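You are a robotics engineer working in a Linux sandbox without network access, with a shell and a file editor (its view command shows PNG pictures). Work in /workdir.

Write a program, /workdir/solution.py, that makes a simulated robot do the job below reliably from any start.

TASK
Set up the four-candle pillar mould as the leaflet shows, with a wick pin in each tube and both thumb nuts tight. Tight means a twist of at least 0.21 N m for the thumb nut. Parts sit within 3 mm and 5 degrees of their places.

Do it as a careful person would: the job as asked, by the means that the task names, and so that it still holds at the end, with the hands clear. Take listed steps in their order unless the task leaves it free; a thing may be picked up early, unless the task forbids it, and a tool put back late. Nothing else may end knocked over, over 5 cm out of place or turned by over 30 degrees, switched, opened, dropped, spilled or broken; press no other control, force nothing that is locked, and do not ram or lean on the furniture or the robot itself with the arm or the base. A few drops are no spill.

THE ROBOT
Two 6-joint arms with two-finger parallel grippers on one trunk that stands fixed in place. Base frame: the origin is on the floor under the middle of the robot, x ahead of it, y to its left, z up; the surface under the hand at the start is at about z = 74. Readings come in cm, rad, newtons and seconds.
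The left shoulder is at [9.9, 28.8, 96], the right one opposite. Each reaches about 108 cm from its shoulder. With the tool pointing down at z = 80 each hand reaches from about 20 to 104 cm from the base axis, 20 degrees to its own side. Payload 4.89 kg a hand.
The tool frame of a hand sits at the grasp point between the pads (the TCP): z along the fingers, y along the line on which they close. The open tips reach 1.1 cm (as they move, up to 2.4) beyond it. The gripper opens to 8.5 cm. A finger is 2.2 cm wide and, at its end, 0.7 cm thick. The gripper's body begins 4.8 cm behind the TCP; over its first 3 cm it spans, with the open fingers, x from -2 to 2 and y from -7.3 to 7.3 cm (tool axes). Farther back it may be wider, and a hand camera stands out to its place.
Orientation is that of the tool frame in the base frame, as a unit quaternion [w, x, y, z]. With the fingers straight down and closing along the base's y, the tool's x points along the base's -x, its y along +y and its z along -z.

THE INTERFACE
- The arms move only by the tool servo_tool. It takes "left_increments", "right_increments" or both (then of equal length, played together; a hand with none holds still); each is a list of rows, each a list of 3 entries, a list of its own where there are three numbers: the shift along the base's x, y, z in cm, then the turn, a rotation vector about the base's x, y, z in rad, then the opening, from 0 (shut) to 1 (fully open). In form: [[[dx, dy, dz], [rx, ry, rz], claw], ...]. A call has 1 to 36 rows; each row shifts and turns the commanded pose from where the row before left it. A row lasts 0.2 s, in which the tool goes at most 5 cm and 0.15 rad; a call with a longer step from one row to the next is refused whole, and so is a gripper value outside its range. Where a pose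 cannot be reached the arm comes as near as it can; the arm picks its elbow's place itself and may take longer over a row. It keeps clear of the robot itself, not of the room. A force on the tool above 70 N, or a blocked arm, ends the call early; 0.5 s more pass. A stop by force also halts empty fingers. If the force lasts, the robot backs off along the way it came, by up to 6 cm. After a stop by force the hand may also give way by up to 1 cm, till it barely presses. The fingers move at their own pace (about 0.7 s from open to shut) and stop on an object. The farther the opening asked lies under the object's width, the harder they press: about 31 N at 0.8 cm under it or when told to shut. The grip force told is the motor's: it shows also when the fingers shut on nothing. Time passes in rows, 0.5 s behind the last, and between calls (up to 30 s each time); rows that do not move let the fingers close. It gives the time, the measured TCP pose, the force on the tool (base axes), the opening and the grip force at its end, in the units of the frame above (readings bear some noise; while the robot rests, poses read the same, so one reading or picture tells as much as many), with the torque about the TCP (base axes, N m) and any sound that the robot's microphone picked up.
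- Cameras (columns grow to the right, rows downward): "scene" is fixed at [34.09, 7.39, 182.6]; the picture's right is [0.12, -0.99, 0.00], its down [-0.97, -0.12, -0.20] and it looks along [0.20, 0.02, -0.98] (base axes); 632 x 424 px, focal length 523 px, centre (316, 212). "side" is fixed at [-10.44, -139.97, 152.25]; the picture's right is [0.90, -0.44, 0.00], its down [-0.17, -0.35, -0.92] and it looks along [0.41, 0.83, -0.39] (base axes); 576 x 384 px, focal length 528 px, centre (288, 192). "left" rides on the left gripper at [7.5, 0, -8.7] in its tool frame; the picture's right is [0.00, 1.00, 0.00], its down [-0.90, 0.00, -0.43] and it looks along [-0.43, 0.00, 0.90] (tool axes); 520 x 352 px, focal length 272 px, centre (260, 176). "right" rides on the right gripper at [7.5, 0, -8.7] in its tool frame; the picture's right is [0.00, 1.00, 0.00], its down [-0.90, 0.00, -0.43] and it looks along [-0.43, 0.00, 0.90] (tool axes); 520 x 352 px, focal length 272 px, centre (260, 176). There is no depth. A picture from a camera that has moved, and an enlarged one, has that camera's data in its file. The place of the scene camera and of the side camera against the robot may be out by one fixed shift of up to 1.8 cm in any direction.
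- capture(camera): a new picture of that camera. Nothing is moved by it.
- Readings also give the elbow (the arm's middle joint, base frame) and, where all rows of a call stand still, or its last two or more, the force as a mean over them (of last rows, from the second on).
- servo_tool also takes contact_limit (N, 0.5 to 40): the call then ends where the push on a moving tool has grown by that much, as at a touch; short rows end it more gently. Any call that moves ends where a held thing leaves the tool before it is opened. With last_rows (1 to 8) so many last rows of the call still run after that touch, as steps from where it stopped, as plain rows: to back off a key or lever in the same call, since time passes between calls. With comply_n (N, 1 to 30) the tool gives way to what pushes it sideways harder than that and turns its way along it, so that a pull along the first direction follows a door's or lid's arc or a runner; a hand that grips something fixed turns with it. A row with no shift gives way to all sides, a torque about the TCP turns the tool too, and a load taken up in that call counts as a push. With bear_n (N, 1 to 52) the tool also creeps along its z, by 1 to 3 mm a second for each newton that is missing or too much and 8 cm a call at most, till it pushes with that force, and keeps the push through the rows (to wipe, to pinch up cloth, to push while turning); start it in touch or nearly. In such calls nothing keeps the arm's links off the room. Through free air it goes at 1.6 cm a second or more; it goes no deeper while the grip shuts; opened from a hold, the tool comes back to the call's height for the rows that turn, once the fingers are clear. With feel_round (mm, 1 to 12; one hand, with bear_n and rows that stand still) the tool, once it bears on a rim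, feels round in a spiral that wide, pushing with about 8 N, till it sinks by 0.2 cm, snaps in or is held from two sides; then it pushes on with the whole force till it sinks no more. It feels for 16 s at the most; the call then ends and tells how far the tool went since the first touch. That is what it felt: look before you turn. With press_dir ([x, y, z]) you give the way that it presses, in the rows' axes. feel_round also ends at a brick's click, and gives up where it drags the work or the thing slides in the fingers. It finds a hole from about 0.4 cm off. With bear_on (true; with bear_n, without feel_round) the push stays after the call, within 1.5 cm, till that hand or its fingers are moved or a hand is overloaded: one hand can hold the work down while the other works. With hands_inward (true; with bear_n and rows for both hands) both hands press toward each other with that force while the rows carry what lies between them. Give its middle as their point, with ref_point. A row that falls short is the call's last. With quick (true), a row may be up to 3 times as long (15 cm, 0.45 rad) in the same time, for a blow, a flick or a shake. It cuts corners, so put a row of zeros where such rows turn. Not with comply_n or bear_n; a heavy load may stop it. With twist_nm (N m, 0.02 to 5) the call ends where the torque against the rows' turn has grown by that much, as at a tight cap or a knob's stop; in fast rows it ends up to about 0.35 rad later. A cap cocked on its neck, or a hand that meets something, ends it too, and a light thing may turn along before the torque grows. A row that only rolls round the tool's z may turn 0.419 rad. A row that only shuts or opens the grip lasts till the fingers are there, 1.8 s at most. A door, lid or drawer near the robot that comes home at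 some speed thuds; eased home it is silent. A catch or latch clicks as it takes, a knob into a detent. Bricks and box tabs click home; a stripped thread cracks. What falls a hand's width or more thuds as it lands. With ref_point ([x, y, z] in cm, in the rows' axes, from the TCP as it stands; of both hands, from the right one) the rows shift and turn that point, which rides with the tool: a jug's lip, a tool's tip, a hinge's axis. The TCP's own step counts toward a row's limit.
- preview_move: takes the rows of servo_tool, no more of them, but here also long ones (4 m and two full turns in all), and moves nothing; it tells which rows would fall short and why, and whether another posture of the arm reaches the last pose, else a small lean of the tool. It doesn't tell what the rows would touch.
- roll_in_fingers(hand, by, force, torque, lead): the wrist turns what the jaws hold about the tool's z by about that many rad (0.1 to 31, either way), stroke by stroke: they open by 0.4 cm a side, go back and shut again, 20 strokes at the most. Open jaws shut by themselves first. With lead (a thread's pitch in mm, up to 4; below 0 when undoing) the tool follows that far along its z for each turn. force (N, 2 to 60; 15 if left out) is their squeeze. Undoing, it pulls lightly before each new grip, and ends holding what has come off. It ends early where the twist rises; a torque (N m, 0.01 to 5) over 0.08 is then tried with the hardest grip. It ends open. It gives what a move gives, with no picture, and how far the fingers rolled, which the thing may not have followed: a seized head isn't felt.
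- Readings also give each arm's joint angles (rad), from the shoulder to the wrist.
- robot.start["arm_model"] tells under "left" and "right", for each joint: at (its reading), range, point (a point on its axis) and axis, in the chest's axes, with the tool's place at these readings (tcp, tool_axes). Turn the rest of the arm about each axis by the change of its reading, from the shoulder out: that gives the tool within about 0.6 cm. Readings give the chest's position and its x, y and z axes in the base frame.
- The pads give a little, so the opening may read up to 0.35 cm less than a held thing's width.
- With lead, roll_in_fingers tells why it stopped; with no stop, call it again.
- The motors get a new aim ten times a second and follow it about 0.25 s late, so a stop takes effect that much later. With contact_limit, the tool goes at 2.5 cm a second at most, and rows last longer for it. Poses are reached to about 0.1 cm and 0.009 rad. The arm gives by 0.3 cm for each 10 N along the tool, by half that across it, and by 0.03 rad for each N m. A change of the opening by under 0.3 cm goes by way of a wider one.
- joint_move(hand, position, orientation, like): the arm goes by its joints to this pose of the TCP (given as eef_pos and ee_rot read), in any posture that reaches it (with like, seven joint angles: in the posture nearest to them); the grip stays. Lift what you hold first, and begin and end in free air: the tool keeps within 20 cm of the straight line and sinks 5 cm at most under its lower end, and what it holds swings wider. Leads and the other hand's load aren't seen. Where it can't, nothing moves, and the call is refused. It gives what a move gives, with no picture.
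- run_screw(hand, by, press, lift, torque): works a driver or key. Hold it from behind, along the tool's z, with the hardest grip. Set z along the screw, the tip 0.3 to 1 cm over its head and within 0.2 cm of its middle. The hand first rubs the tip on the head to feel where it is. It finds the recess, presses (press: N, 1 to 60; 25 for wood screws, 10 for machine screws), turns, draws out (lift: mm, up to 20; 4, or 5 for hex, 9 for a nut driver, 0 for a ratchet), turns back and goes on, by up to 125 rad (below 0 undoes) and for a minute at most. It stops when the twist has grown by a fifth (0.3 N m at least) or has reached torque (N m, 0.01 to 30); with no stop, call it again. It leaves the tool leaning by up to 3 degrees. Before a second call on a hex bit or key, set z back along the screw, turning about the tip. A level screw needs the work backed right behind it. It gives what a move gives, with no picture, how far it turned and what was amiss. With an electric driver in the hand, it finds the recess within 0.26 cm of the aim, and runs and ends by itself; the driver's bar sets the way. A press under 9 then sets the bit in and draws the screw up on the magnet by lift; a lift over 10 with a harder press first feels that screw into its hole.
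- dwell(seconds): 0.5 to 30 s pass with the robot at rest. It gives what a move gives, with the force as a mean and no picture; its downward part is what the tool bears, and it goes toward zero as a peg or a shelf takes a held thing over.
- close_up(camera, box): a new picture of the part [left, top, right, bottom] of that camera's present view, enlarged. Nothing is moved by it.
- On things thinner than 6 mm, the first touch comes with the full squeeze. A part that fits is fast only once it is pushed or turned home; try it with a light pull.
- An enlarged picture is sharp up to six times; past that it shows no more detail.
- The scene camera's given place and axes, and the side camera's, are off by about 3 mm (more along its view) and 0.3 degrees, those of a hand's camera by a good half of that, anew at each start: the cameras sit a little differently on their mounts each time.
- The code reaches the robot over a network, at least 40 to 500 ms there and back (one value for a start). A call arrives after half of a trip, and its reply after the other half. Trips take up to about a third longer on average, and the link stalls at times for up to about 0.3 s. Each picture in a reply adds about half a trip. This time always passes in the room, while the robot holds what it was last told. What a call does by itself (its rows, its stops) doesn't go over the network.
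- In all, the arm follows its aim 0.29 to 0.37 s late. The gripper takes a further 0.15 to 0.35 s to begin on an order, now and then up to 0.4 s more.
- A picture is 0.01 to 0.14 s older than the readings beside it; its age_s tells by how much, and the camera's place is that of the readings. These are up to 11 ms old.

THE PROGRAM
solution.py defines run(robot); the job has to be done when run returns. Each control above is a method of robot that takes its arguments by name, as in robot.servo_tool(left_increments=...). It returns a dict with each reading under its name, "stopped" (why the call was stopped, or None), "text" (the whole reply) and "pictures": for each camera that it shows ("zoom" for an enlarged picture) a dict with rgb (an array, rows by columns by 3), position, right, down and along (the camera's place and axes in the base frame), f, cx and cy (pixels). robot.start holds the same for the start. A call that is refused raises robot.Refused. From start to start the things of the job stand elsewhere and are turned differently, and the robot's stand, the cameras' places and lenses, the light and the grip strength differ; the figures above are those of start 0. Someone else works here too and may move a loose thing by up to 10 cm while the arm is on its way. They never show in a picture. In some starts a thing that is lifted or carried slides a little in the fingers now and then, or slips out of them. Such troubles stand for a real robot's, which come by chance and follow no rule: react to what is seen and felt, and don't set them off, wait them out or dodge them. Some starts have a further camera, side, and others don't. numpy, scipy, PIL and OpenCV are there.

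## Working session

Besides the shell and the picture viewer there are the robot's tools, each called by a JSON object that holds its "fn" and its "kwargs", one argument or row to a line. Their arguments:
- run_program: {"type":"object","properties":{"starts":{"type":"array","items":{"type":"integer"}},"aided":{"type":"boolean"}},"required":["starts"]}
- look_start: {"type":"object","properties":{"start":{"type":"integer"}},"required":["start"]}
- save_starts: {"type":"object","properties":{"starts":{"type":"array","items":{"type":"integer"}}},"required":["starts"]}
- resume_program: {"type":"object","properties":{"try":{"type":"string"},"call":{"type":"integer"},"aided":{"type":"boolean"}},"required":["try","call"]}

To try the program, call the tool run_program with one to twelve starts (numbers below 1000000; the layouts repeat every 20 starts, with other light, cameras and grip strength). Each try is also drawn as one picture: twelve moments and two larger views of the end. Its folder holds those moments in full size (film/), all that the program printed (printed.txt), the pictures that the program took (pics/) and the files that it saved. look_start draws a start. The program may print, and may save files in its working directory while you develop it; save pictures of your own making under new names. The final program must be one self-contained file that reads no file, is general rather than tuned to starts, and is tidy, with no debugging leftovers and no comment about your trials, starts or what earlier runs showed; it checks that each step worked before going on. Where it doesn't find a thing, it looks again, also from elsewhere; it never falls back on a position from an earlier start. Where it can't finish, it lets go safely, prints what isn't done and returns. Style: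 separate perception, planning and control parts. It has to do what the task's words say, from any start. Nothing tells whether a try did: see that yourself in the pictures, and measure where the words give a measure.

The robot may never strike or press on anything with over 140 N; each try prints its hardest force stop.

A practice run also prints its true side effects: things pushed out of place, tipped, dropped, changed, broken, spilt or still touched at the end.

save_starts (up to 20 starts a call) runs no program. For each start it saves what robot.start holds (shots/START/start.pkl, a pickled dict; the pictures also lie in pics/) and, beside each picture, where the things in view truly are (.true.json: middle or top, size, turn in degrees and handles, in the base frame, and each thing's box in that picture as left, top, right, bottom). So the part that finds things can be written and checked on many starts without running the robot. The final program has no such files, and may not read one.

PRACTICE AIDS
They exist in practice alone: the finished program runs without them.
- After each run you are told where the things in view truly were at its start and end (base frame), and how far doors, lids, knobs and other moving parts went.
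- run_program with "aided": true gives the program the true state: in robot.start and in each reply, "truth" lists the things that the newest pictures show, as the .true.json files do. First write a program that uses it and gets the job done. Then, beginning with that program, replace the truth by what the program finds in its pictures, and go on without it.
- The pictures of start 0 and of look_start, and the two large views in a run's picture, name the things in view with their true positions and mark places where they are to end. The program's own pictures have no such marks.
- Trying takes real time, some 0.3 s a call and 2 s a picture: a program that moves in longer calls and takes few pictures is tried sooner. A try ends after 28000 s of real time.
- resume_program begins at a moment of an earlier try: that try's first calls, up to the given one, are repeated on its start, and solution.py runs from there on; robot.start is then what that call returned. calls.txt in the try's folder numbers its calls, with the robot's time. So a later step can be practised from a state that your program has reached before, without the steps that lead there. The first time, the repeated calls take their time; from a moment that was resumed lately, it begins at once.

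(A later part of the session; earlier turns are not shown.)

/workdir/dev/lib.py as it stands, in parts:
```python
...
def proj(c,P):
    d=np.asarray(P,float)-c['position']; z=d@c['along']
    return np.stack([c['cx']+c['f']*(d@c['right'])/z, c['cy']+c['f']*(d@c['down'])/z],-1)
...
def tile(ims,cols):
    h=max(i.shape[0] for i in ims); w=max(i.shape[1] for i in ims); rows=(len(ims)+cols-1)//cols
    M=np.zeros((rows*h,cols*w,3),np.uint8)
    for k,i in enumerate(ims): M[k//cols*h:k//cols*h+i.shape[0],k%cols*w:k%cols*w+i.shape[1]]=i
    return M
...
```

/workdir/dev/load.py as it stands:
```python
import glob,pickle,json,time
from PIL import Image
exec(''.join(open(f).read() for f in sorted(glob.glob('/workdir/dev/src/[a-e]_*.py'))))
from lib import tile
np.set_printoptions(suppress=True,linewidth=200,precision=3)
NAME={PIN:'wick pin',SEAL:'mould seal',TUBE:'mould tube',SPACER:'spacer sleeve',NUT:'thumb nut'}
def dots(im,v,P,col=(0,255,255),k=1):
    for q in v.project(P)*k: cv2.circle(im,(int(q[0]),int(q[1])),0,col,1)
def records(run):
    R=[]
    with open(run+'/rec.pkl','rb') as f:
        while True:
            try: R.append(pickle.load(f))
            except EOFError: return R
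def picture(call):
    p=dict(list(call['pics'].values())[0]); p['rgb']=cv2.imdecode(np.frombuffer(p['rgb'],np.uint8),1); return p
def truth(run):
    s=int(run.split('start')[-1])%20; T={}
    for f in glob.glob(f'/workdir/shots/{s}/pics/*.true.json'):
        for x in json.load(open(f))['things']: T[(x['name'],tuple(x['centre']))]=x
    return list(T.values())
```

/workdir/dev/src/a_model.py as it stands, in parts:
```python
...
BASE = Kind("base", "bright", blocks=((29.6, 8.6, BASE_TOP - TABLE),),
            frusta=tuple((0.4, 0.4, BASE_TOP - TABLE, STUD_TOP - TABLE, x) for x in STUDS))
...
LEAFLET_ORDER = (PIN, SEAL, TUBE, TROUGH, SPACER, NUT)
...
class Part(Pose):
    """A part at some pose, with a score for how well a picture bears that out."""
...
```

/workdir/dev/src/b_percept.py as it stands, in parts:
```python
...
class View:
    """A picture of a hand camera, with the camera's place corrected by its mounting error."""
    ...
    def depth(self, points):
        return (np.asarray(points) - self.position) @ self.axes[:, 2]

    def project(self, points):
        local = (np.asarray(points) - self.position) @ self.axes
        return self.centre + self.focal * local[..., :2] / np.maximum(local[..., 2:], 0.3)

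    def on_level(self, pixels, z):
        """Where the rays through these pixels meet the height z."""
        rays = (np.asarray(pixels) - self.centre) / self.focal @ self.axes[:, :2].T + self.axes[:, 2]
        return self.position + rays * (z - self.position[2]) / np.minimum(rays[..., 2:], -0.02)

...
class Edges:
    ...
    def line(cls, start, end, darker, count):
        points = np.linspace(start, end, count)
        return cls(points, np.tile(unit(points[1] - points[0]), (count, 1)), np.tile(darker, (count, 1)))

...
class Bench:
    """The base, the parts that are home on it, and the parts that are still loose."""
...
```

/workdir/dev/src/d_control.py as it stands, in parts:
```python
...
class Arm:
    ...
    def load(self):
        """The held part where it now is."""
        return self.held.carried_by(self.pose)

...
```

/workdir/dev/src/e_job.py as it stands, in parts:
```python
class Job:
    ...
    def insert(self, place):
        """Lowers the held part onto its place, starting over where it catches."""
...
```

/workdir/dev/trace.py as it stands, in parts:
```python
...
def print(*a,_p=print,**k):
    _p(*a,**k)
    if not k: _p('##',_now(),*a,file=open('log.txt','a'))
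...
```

```bash
cd /workdir; python3 - <<'E'
import sys; sys.path.insert(0,'dev')
from load import *
R=records('/workdir/runs/015_start3')
calls={r['n']:r for r in R if r['tag']=='call'}
ns=[n for n in sorted(calls) if calls[n]['pics'] and n>205]
print(ns)
ims=[cv2.resize(picture(calls[n])['rgb'],None,fx=1.5,fy=1.5,interpolation=cv2.INTER_CUBIC) for n in ns[-3:]]
R=records('/workdir/runs/015_start4')
c=[r for r in R if r['tag']=='call' and r['name']=='close_up'][0]
ims.append(picture(c)['rgb'])
Image.fromarray(tile(ims,2)).save('/workdir/dev/m.png')
E
```

```text
[212, 214, 216]
```

View /workdir/dev/m.png

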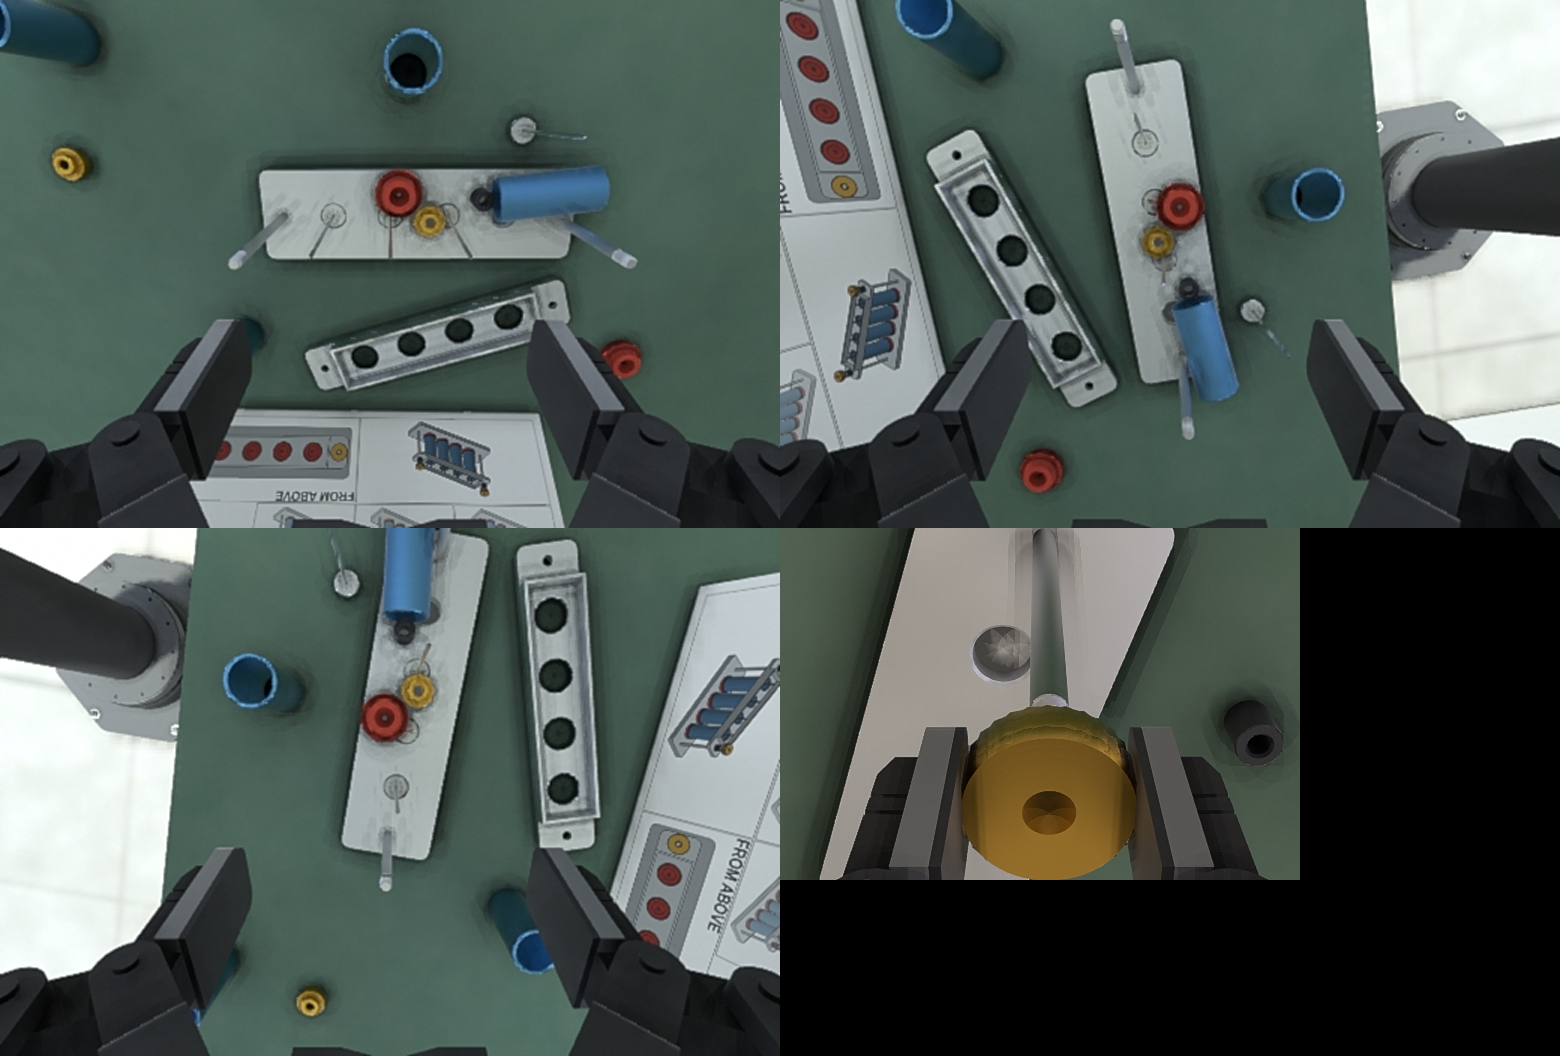

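```bash
cd /workdir; python3 - <<'E'
import sys; sys.path.insert(0,'dev')
from load import *
R=records('/workdir/runs/015_start3')
calls={r['n']:r for r in R if r['tag']=='call'}
V={r['n']:View(picture(calls[r['n']]),r['gap'],r['mount']) for r in R if r['tag']=='view'}
def crop(v,P,half=2.6,k=200):
    c=v.project(P); h=half*v.focal/v.depth(P); s=k/(2*h)
    return cv2.warpAffine(np.uint8(v.rgb),np.float32([[s,0,k/2-s*(c[0]-.5)],[0,s,k/2-s*(c[1]-.5)]]),(k,k),flags=cv2.INTER_CUBIC)
ims=[]
for P,ns in (([68.3,-5.1,76.4],(212,214,216)),([66.2,-0.3,76.6],(212,214,216)),([64.6,42.5,75],(100,102,104))):
    for n in ns:
        if n in V: ims.append(crop(V[n],np.array(P)))
v=V[212]; P=v.on_level(np.array([70/1.5,165/1.5]),75.2); print(P)
for n in V:
    if n>178:
        q=V[n].project(P)
        if 10<q[0]<510 and 10<q[1]<340: ims.append(crop(V[n],P)); print(n,V[n].depth(P))
for n in V:
    P=np.array([50.4,-20.2,74.8]); q=V[n].project(P)
    if n<205 and 10<q[0]<510 and 10<q[1]<340 and V[n].depth(P)<38 and len(ims)<24: ims.append(crop(V[n],P))
Image.fromarray(tile(ims,6)).save('/workdir/dev/m.png')
E
```

```text
[ 63.209 -38.178  75.2  ]
180 38.70237789946776
182 39.36918812555703
184 37.80377806706084
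186 25.748673676666808
202 33.348417522488845
212 37.57552244558591
216 42.90337682977653
```

View /workdir/dev/m.png

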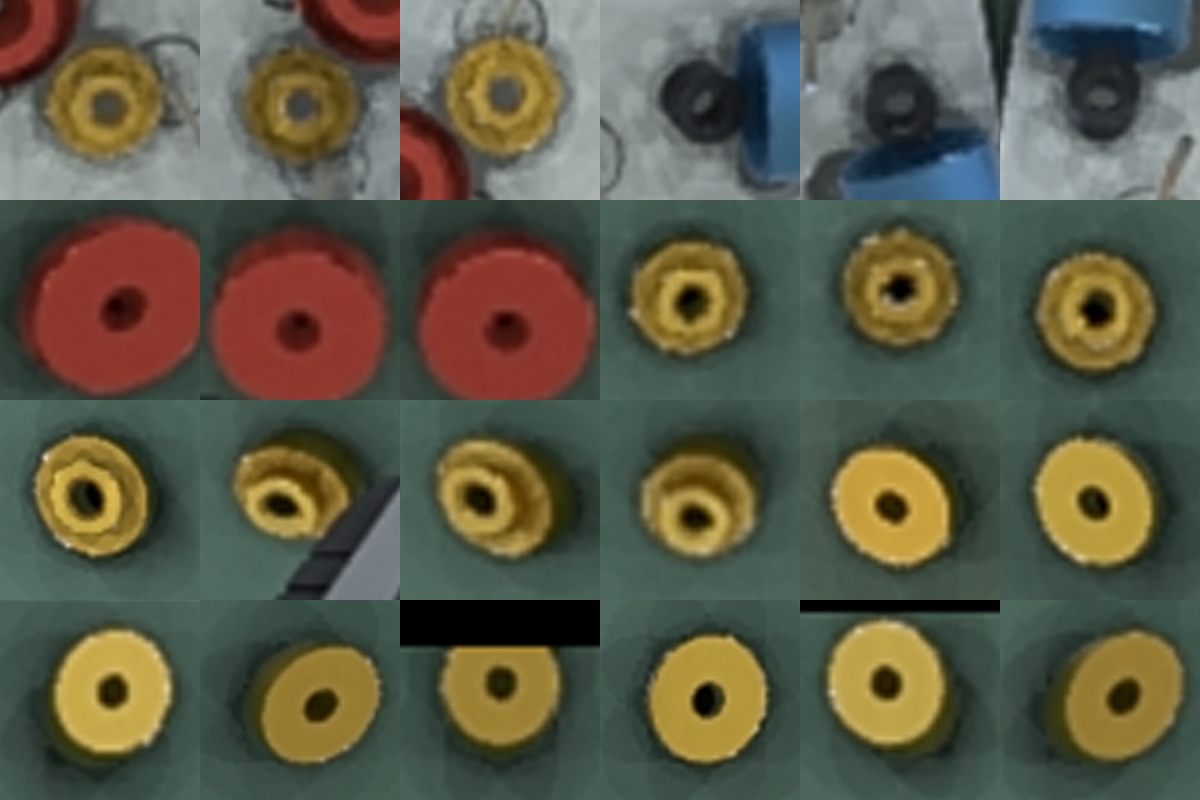

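```bash
cd /workdir; python3 - <<'E'
import sys; sys.path.insert(0,'dev')
from load import *
from lib import proj
ims=[]
for s in range(20):
    d=pickle.load(open(f'/workdir/shots/{s}/start.pkl','rb')); c=d['pictures']['scene']
    c={k:np.array(v) for k,v in c.items()}
    x,y=np.meshgrid(np.arange(125,30,-.5),np.arange(75,-80,-.5),indexing='ij')
    q=proj(c,np.stack([x,y,0*x+74],-1)).astype(np.float32)
    im=cv2.remap(c['rgb'],q[...,0],q[...,1],cv2.INTER_LINEAR)
    for X in (60,80,100): cv2.line(im,(0,(125-X)*2),(310,(125-X)*2),(255,255,0),1)
    ims.append(im)
Image.fromarray(tile(ims,5)).save('/workdir/dev/m.png')
E
```

```text
(no output)
```

View /workdir/dev/m.png

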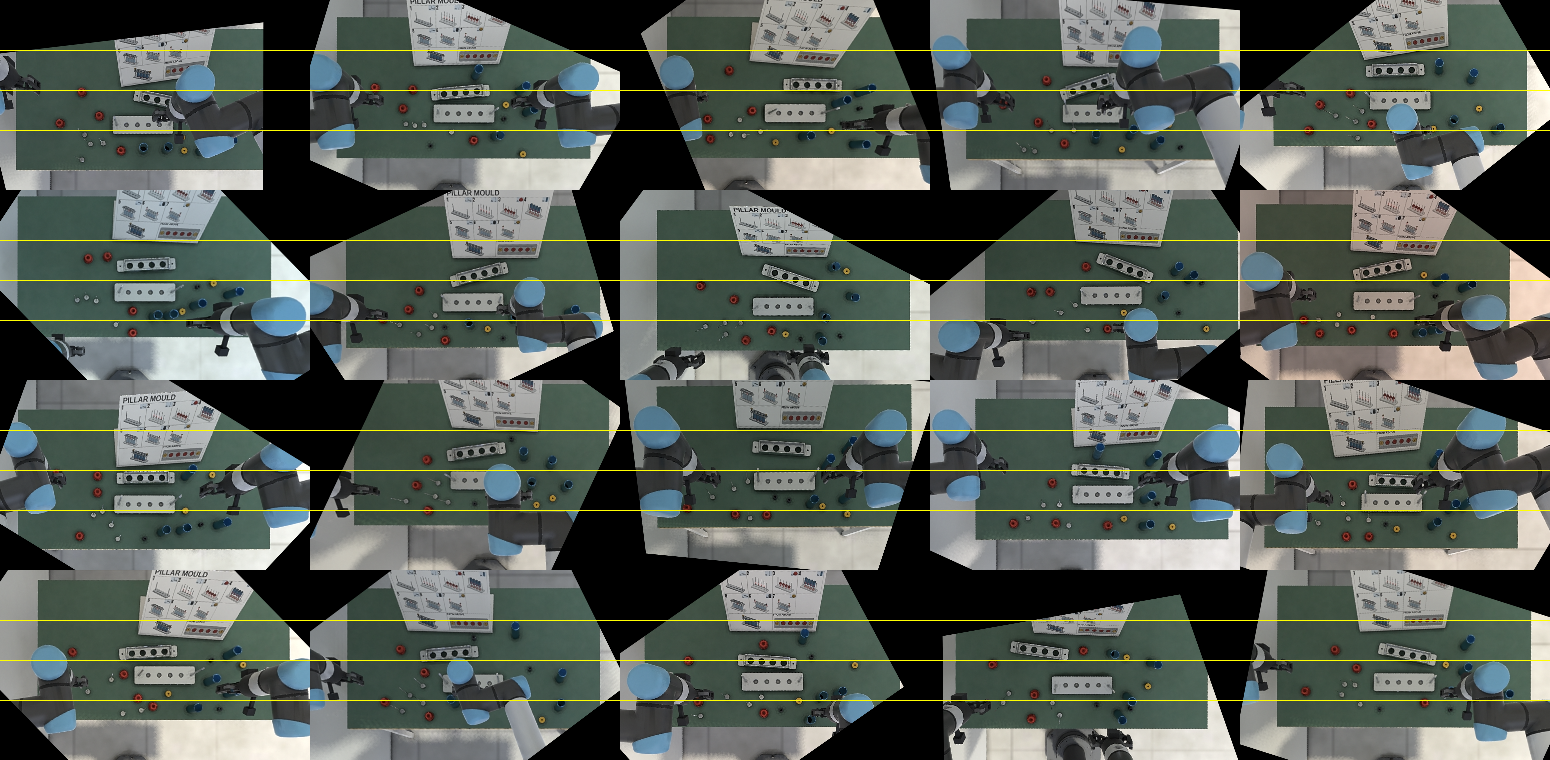

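```bash
cd /workdir; cat >> dev/load.py <<'E'
KINDS={k.name:k for k in LEAFLET_ORDER+(BASE,)}
def undump(d): return d and Part(d[1],d[2],KINDS[d[0]],d[3])
def views(run):
    R=records(run); calls={r['n']:r for r in R if r['tag']=='call'}; V={}
    for r in R:
        if r['tag']=='view':
            v=V[r['n']]=View(picture(calls[r['n']]),r['gap'],r['mount']); v.rec=r; v.label=r['label']; v.truth=calls[r['n']]['reply'].get('truth',[])
            v.held=undump(r['held'])
            if r['base']:
                v.bench=Bench(undump(r['base'])); v.bench.home={(KINDS[k],p) for k,p in r['home']}; v.bench.loose=[undump(p) for p in r['loose']]
    return V
def crop(v,P,half=2.6,k=200,img=None):
    c=v.project(P); h=half*v.focal/v.depth(P); s=k/(2*h)
    return cv2.warpAffine(np.uint8(v.rgb if img is None else img),np.float32([[s,0,k/2-s*(c[0]-.5)],[0,s,k/2-s*(c[1]-.5)]]),(k,k),flags=cv2.INTER_CUBIC)
def show(ims,cols): Image.fromarray(tile(ims,cols)).save('/workdir/dev/m.png')
E
python3 - <<'E'
import sys; sys.path.insert(0,'dev')
from load import *
V=views('/workdir/runs/013_start8')
ims=[]
P=np.array([63.5,-1.2,74.6])
for n,v in V.items():
    q=v.project(P)
    if n>30 and 40<q[0]<480 and 30<q[1]<260 and v.depth(P)>15 and len(ims)<8: ims.append(crop(v,P,9,380)); print(n,v.label,round(v.depth(P)))
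show(ims,4)
E
```

```text
32 regroup 38
34 pick 28
39 _ 22
42 insert 35
56 pick 27
61 _ 21
64 insert 39
81 pick 30
```

View /workdir/dev/m.png

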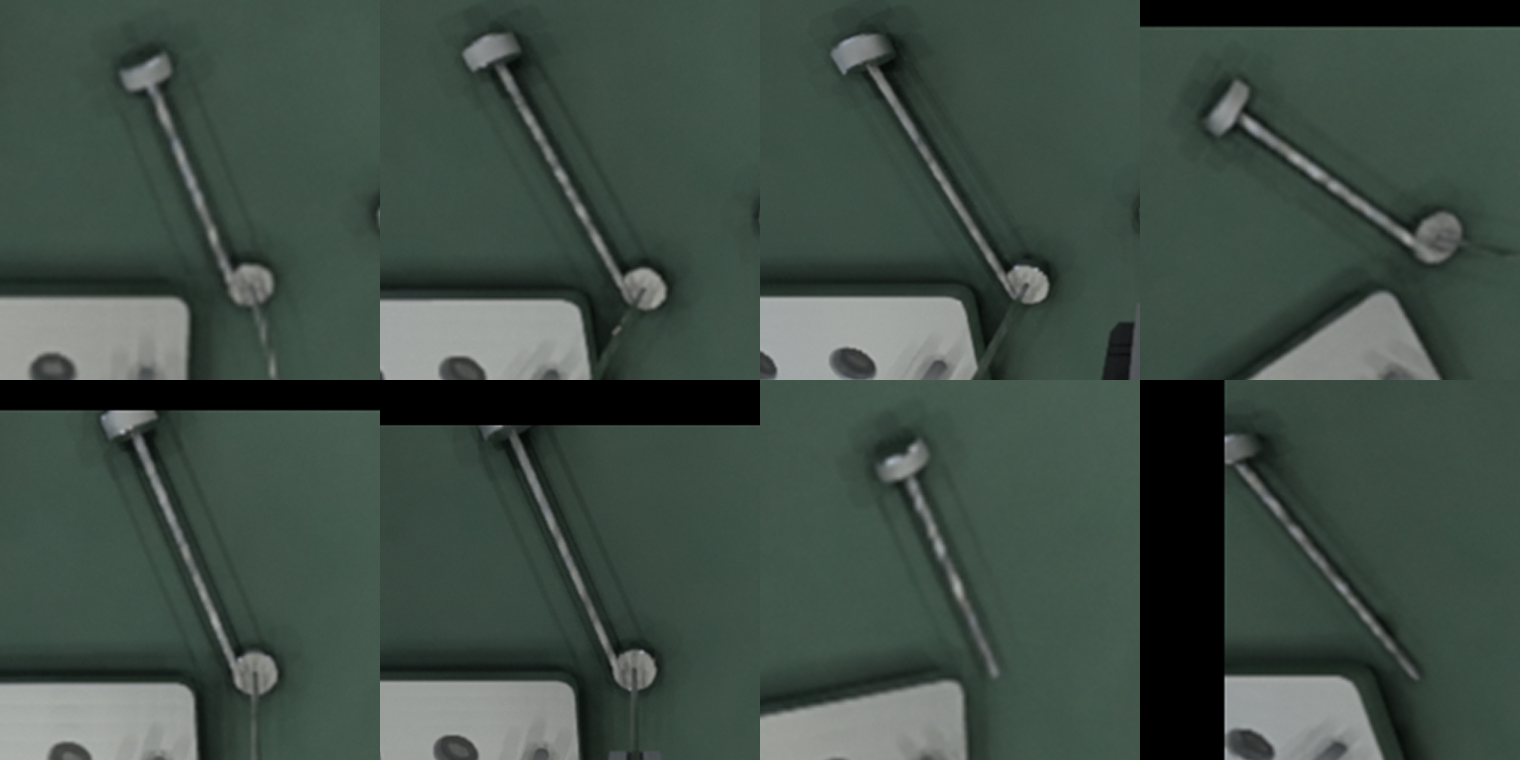

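```bash
cd /workdir; ls; ls dev dev/src runs; cat dev/mk.sh; cat dev/src/a_model.py
```

```text
dev
pics
runs
shots
solution.py
start0
dev:
cal1.npy
cal2.npy
calt.py
ctl.py
exp.py
fake.py
hook.py
lay.py
lib.py
load.py
m.png
m2.png
m3.png
m_scene0.png
m_scene1.png
mk.sh
mont.py
reach.py
sh.py
src
src_old
t1.py
t2.py
tmp.py
trace.py

dev/src:
a_model.py
b_percept.py
c_plan.py
d_control.py
e_job.py

runs:
002_start1
003_start1
004_start1
005_start1
006_start1
007_start1
008_start1
009_start1
010_start1
011_start1
012_start0
012_start11
012_start13
012_start16
012_start2
012_start8
013_start0
013_start2
013_start5
013_start8
014_start0
014_start3
014_start4
014_start6
015_start0
015_start3
015_start4
015_start6
#!/bin/bash
# mk.sh exp | dev | final
cd /workdir
case $1 in
 exp) cat dev/src/[a-e]_*.py dev/hook.py dev/trace.py dev/exp.py > solution.py;;
 dev) cat dev/src/[a-e]_*.py dev/hook.py dev/trace.py > solution.py;;
 final) cat dev/src/[a-e]_*.py > solution.py;;
esac
python3 -c "import ast;ast.parse(open('solution.py').read())"; date
"""Sets up the four-candle pillar mould in the order of its leaflet.

Wick pins, seals, tubes, pouring trough, spacer sleeves, thumb nuts. Lengths are in cm and
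angles in rad, in the robot's base frame. The file has four parts: the shapes of the kit and
of the gripper, perception, planning, and control.
"""
from dataclasses import dataclass, field, replace
from functools import cached_property
from itertools import chain

import cv2
import numpy as np
from scipy import ndimage
from scipy.spatial.transform import Rotation

# =============================================================================================
# Shapes
# =============================================================================================

UP = np.array([0.0, 0.0, 1.0])
POINTING_DOWN = Rotation.from_quat([0, 1, 0, 0])


def unit(v):
    return v / np.linalg.norm(v, axis=-1, keepdims=True)


def flat_distance(a, b):
    return float(np.hypot(a[0] - b[0], a[1] - b[1]))


def spokes(count):
    angles = np.linspace(0, 2 * np.pi, count, endpoint=False)
    return np.c_[np.cos(angles), np.sin(angles), np.zeros(count)]


def box_corners(low, high):
    return np.array([[x, y, z] for x in (low[0], high[0]) for y in (low[1], high[1])
                     for z in (low[2], high[2])])


@dataclass(eq=False)
class Pose:
    """A place and three axes (columns). For the TCP, yaw 0 has the camera on the robot's side."""
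    position: np.ndarray
    axes: np.ndarray = field(default_factory=lambda: np.eye(3))

    @classmethod
    def of_tool(cls, position, yaw=0.0, tilt=0.0, roll=0.0):
        rotation = Rotation.from_euler("ZYX", [yaw, tilt, roll]) * POINTING_DOWN
        return cls(np.array(position, float), rotation.as_matrix())

    @property
    def tool_angles(self):
        return (Rotation.from_matrix(self.axes) * POINTING_DOWN.inv()).as_euler("ZYX")

    @property
    def axis(self):
        return self.axes[:, 2]

    @property
    def heading(self):
        return float(np.arctan2(self.axes[1, 0], self.axes[0, 0]))

    def world(self, local):
        return self.position + np.asarray(local, float) @ self.axes.T

    def local(self, world):
        return (np.asarray(world, float) - self.position) @ self.axes

    def shifted(self, shift):
        return replace(self, position=self.position + shift)

    def at_height(self, z):
        return self.shifted((z - self.position[2]) * UP)

    def turned(self, turn, about):
        matrix = Rotation.from_rotvec(turn).as_matrix()
        return replace(self, position=about + matrix @ (self.position - about), axes=matrix @ self.axes)

    def relative_to(self, frame):
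        return replace(self, position=frame.local(self.position), axes=frame.axes.T @ self.axes)

    def carried_by(self, frame):
        return replace(self, position=frame.world(self.position), axes=frame.axes @ self.axes)


# ---- the kit --------------------------------------------------------------------------------

TABLE = 74.0
BASE_TOP = TABLE + 1.6
STUD_TOP = TABLE + 15.05
PIN_TOP = TABLE + 13.9
SOCKETS = (-8.1, -2.7, 2.7, 8.1)
STUDS = (-12.8, 12.8)
TROUGH_FLOOR, TROUGH_WALLS, TROUGH_HOLE, EAR_HOLE = 0.9, 21.8, 1.6, 0.46


@dataclass(frozen=True, eq=False)
class Kind:
    """One kind of part, in a frame at the middle of its underside, with z up."""
    name: str
    colour: str
    frusta: tuple = ()      # lower radius, upper radius, lower height, upper height, x
    blocks: tuple = ()      # length, width, height
    rings: tuple = ()       # sharp circles seen from above: radius, height, +1 if brighter inside
    channel: int = 0        # the colour channel in which the rings stand out
    width: float = 0.0      # where the fingers hold it
    tips: float = 0.0       # height of the finger tips when they hold it
    places: tuple = ()      # where it goes, along the base
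    entry: float = 0.0      # height of its underside when it first meets what it goes onto
    seat: float = 0.0       # height of its underside when it is home

    @cached_property
    def hulls(self):
        """The corner points of each convex piece."""
        return ([box_corners((-x / 2, -y / 2, 0), (x / 2, y / 2, z)) for x, y, z in self.blocks]
                + [np.vstack([r0 * spokes(24) + [x, 0, z0], r1 * spokes(24) + [x, 0, z1]])
                   for r0, r1, z0, z1, x in self.frusta])

    @cached_property
    def surface(self):
        def steps(low, high):
            return np.linspace(low, high, int((high - low) / 0.7) + 2)

        tops = [np.stack(np.meshgrid(steps(-x / 2, x / 2), steps(-y / 2, y / 2), z), -1).reshape(-1, 3)
                for x, y, z in self.blocks]
        return np.vstack(tops + [np.interp(z, (z0, z1), (r0, r1)) * spokes(12) + [x, 0, z]
                                 for r0, r1, z0, z1, x in self.frusta for z in steps(z0, z1)])

    @cached_property
    def height(self):
        return float(self.surface[:, 2].max())

    @cached_property
    def radius(self):
        return float(self.surface[:, 0].max())


BASE = Kind("base", "bright", blocks=((29.6, 8.6, BASE_TOP - TABLE),),
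            frusta=tuple((0.4, 0.4, BASE_TOP - TABLE, STUD_TOP - TABLE, x) for x in STUDS))
PIN = Kind("wick pin", "bright", frusta=((1.1, 1.1, 0, 0.8, 0), (0.15, 0.15, 0.8, 13.2, 0)),
           rings=((1.1, 0.8, 1),), channel=0, width=0.3, tips=10.4,
           places=SOCKETS, entry=BASE_TOP, seat=BASE_TOP - 0.9)
SEAL = Kind("seal", "red",
            frusta=((2.2, 2.2, 0, 0.8, 0), (1.68, 1.68, 0.8, 1.6, 0), (1.68, 1.46, 1.6, 2.0, 0)),
            rings=((1.46, 2.0, 1), (0.91, 2.0, -1)), channel=0, width=3.35, tips=0.95,
            places=SOCKETS, entry=PIN_TOP, seat=BASE_TOP)
TUBE = Kind("tube", "blue", frusta=((2.0, 2.0, 0, 9.0, 0),),
            rings=((1.99, 9.0, 1), (1.70, 9.0, -1)), channel=2, width=4.0, tips=6.6,
            places=SOCKETS, entry=BASE_TOP + 2.0, seat=BASE_TOP + 0.8)
TROUGH = Kind("pouring trough", "bright", blocks=((28.6, 5.4, TROUGH_FLOOR), (TROUGH_WALLS, 5.4, 2.2)),
              width=5.4, tips=0.6, places=(0.0,), entry=STUD_TOP, seat=TABLE + 10.8)
SPACER = Kind("spacer sleeve", "dark", frusta=((0.95, 0.95, 0, 2.0, 0),),
              rings=((0.95, 2.0, -1), (0.44, 1.9, -1)), channel=1, width=1.9, tips=0.6,
              places=STUDS, entry=STUD_TOP, seat=TROUGH.seat + TROUGH_FLOOR)
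NUT = Kind("thumb nut", "yellow", frusta=((1.5, 1.5, 0, 1.6, 0),),
           rings=((1.43, 1.6, 1), (0.43, 1.6, -1)), channel=0, width=3.0, tips=0.3,
           places=STUDS, entry=STUD_TOP, seat=SPACER.seat + 2.0)
ROUND_KINDS = (PIN, SEAL, TUBE, SPACER, NUT)
LEAFLET_ORDER = (PIN, SEAL, TUBE, TROUGH, SPACER, NUT)


@dataclass(eq=False)
class Part(Pose):
    """A part at some pose, with a score for how well a picture bears that out."""
    kind: Kind = None
    score: float = 0.0

    @classmethod
    def level(cls, kind, x, y, heading=0.0, z=TABLE, score=0.0):
        return cls(np.array([x, y, z]), Rotation.from_rotvec(heading * UP).as_matrix(), kind, score)

    @property
    def upright(self):
        return self.axis[2] > 0.9

    @property
    def middle(self):
        return self.at(self.kind.height / 2)

    def at(self, height):
        return self.position + height * self.axis

    def hulls(self):
        return [self.world(hull) for hull in self.kind.hulls]

    def surface(self):
        return self.world(self.kind.surface)


def seated(kind, place, base):
    """A part as it sits when it is home on this base."""
    return Part(base.world([place, 0, kind.seat - TABLE]), base.axes, kind)


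# ---- the gripper ----------------------------------------------------------------------------

CAMERA_AT = np.array([7.52, 0.03, -8.73])
CAMERA_AXES = np.array([[0.0, 1.0, 0.0], [-0.9027, 0.0, -0.4302], [-0.4302, 0.0, 0.9027]]).T
FULL_GAP = 8.5
PALM = 4.8


def tip_reach(gap):
    """How far the finger tips stand beyond the TCP at this opening."""
    return float(np.interp(gap, (0, 2.1, 3.4, 4.7, 6.0, 7.3, 8.5),
                           (2.4, 2.39, 2.3, 2.14, 1.88, 1.53, 1.08)))


def finger_boxes(gap):
    """Both fingers with their links, as boxes (low corner, high corner) in the tool frame."""
    tip, pad = tip_reach(gap), gap / 2
    link = max(6.7, pad + 3.05)
    one = np.array([[[-1.1, pad, tip - 3.8], [1.1, pad + 0.72, tip]],
                    [[-1.1, pad, tip - 4.0], [1.1, pad + 1.3, tip - 0.55]],
                    [[-1.95, pad, tip - 5.6], [1.95, pad + 1.8, tip - 3.8]],
                    [[-1.5, pad, tip - 5.6], [1.5, pad + 3.5, tip - 4.2]],
                    [[-1.95, pad, tip - 7.2], [1.95, (pad + 3.5 + link) / 2, tip - 5.6]],
                    [[-1.95, 1.0, -9.0], [1.95, link, tip - 7.2]]])
    return np.concatenate([one, np.sort(one * [1, -1, 1], axis=1)])


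def gripper_boxes(gap):
    """The fingers, the body, the wrist, the camera and the box that lies opposite to it."""
    rest = [[[-2.0, -4.3, -10.5], [2.0, 4.3, -PALM]],
            [[-4.5, -4.5, -30.0], [4.5, 4.5, -10.3]],
            [[-5.6, -1.6, -12.6], [-3.0, 1.6, -8.6]],
            [[3.5, -1.4, -13.0], [10.0, 1.4, -8.6]]]
    return np.concatenate([finger_boxes(gap), rest])
```

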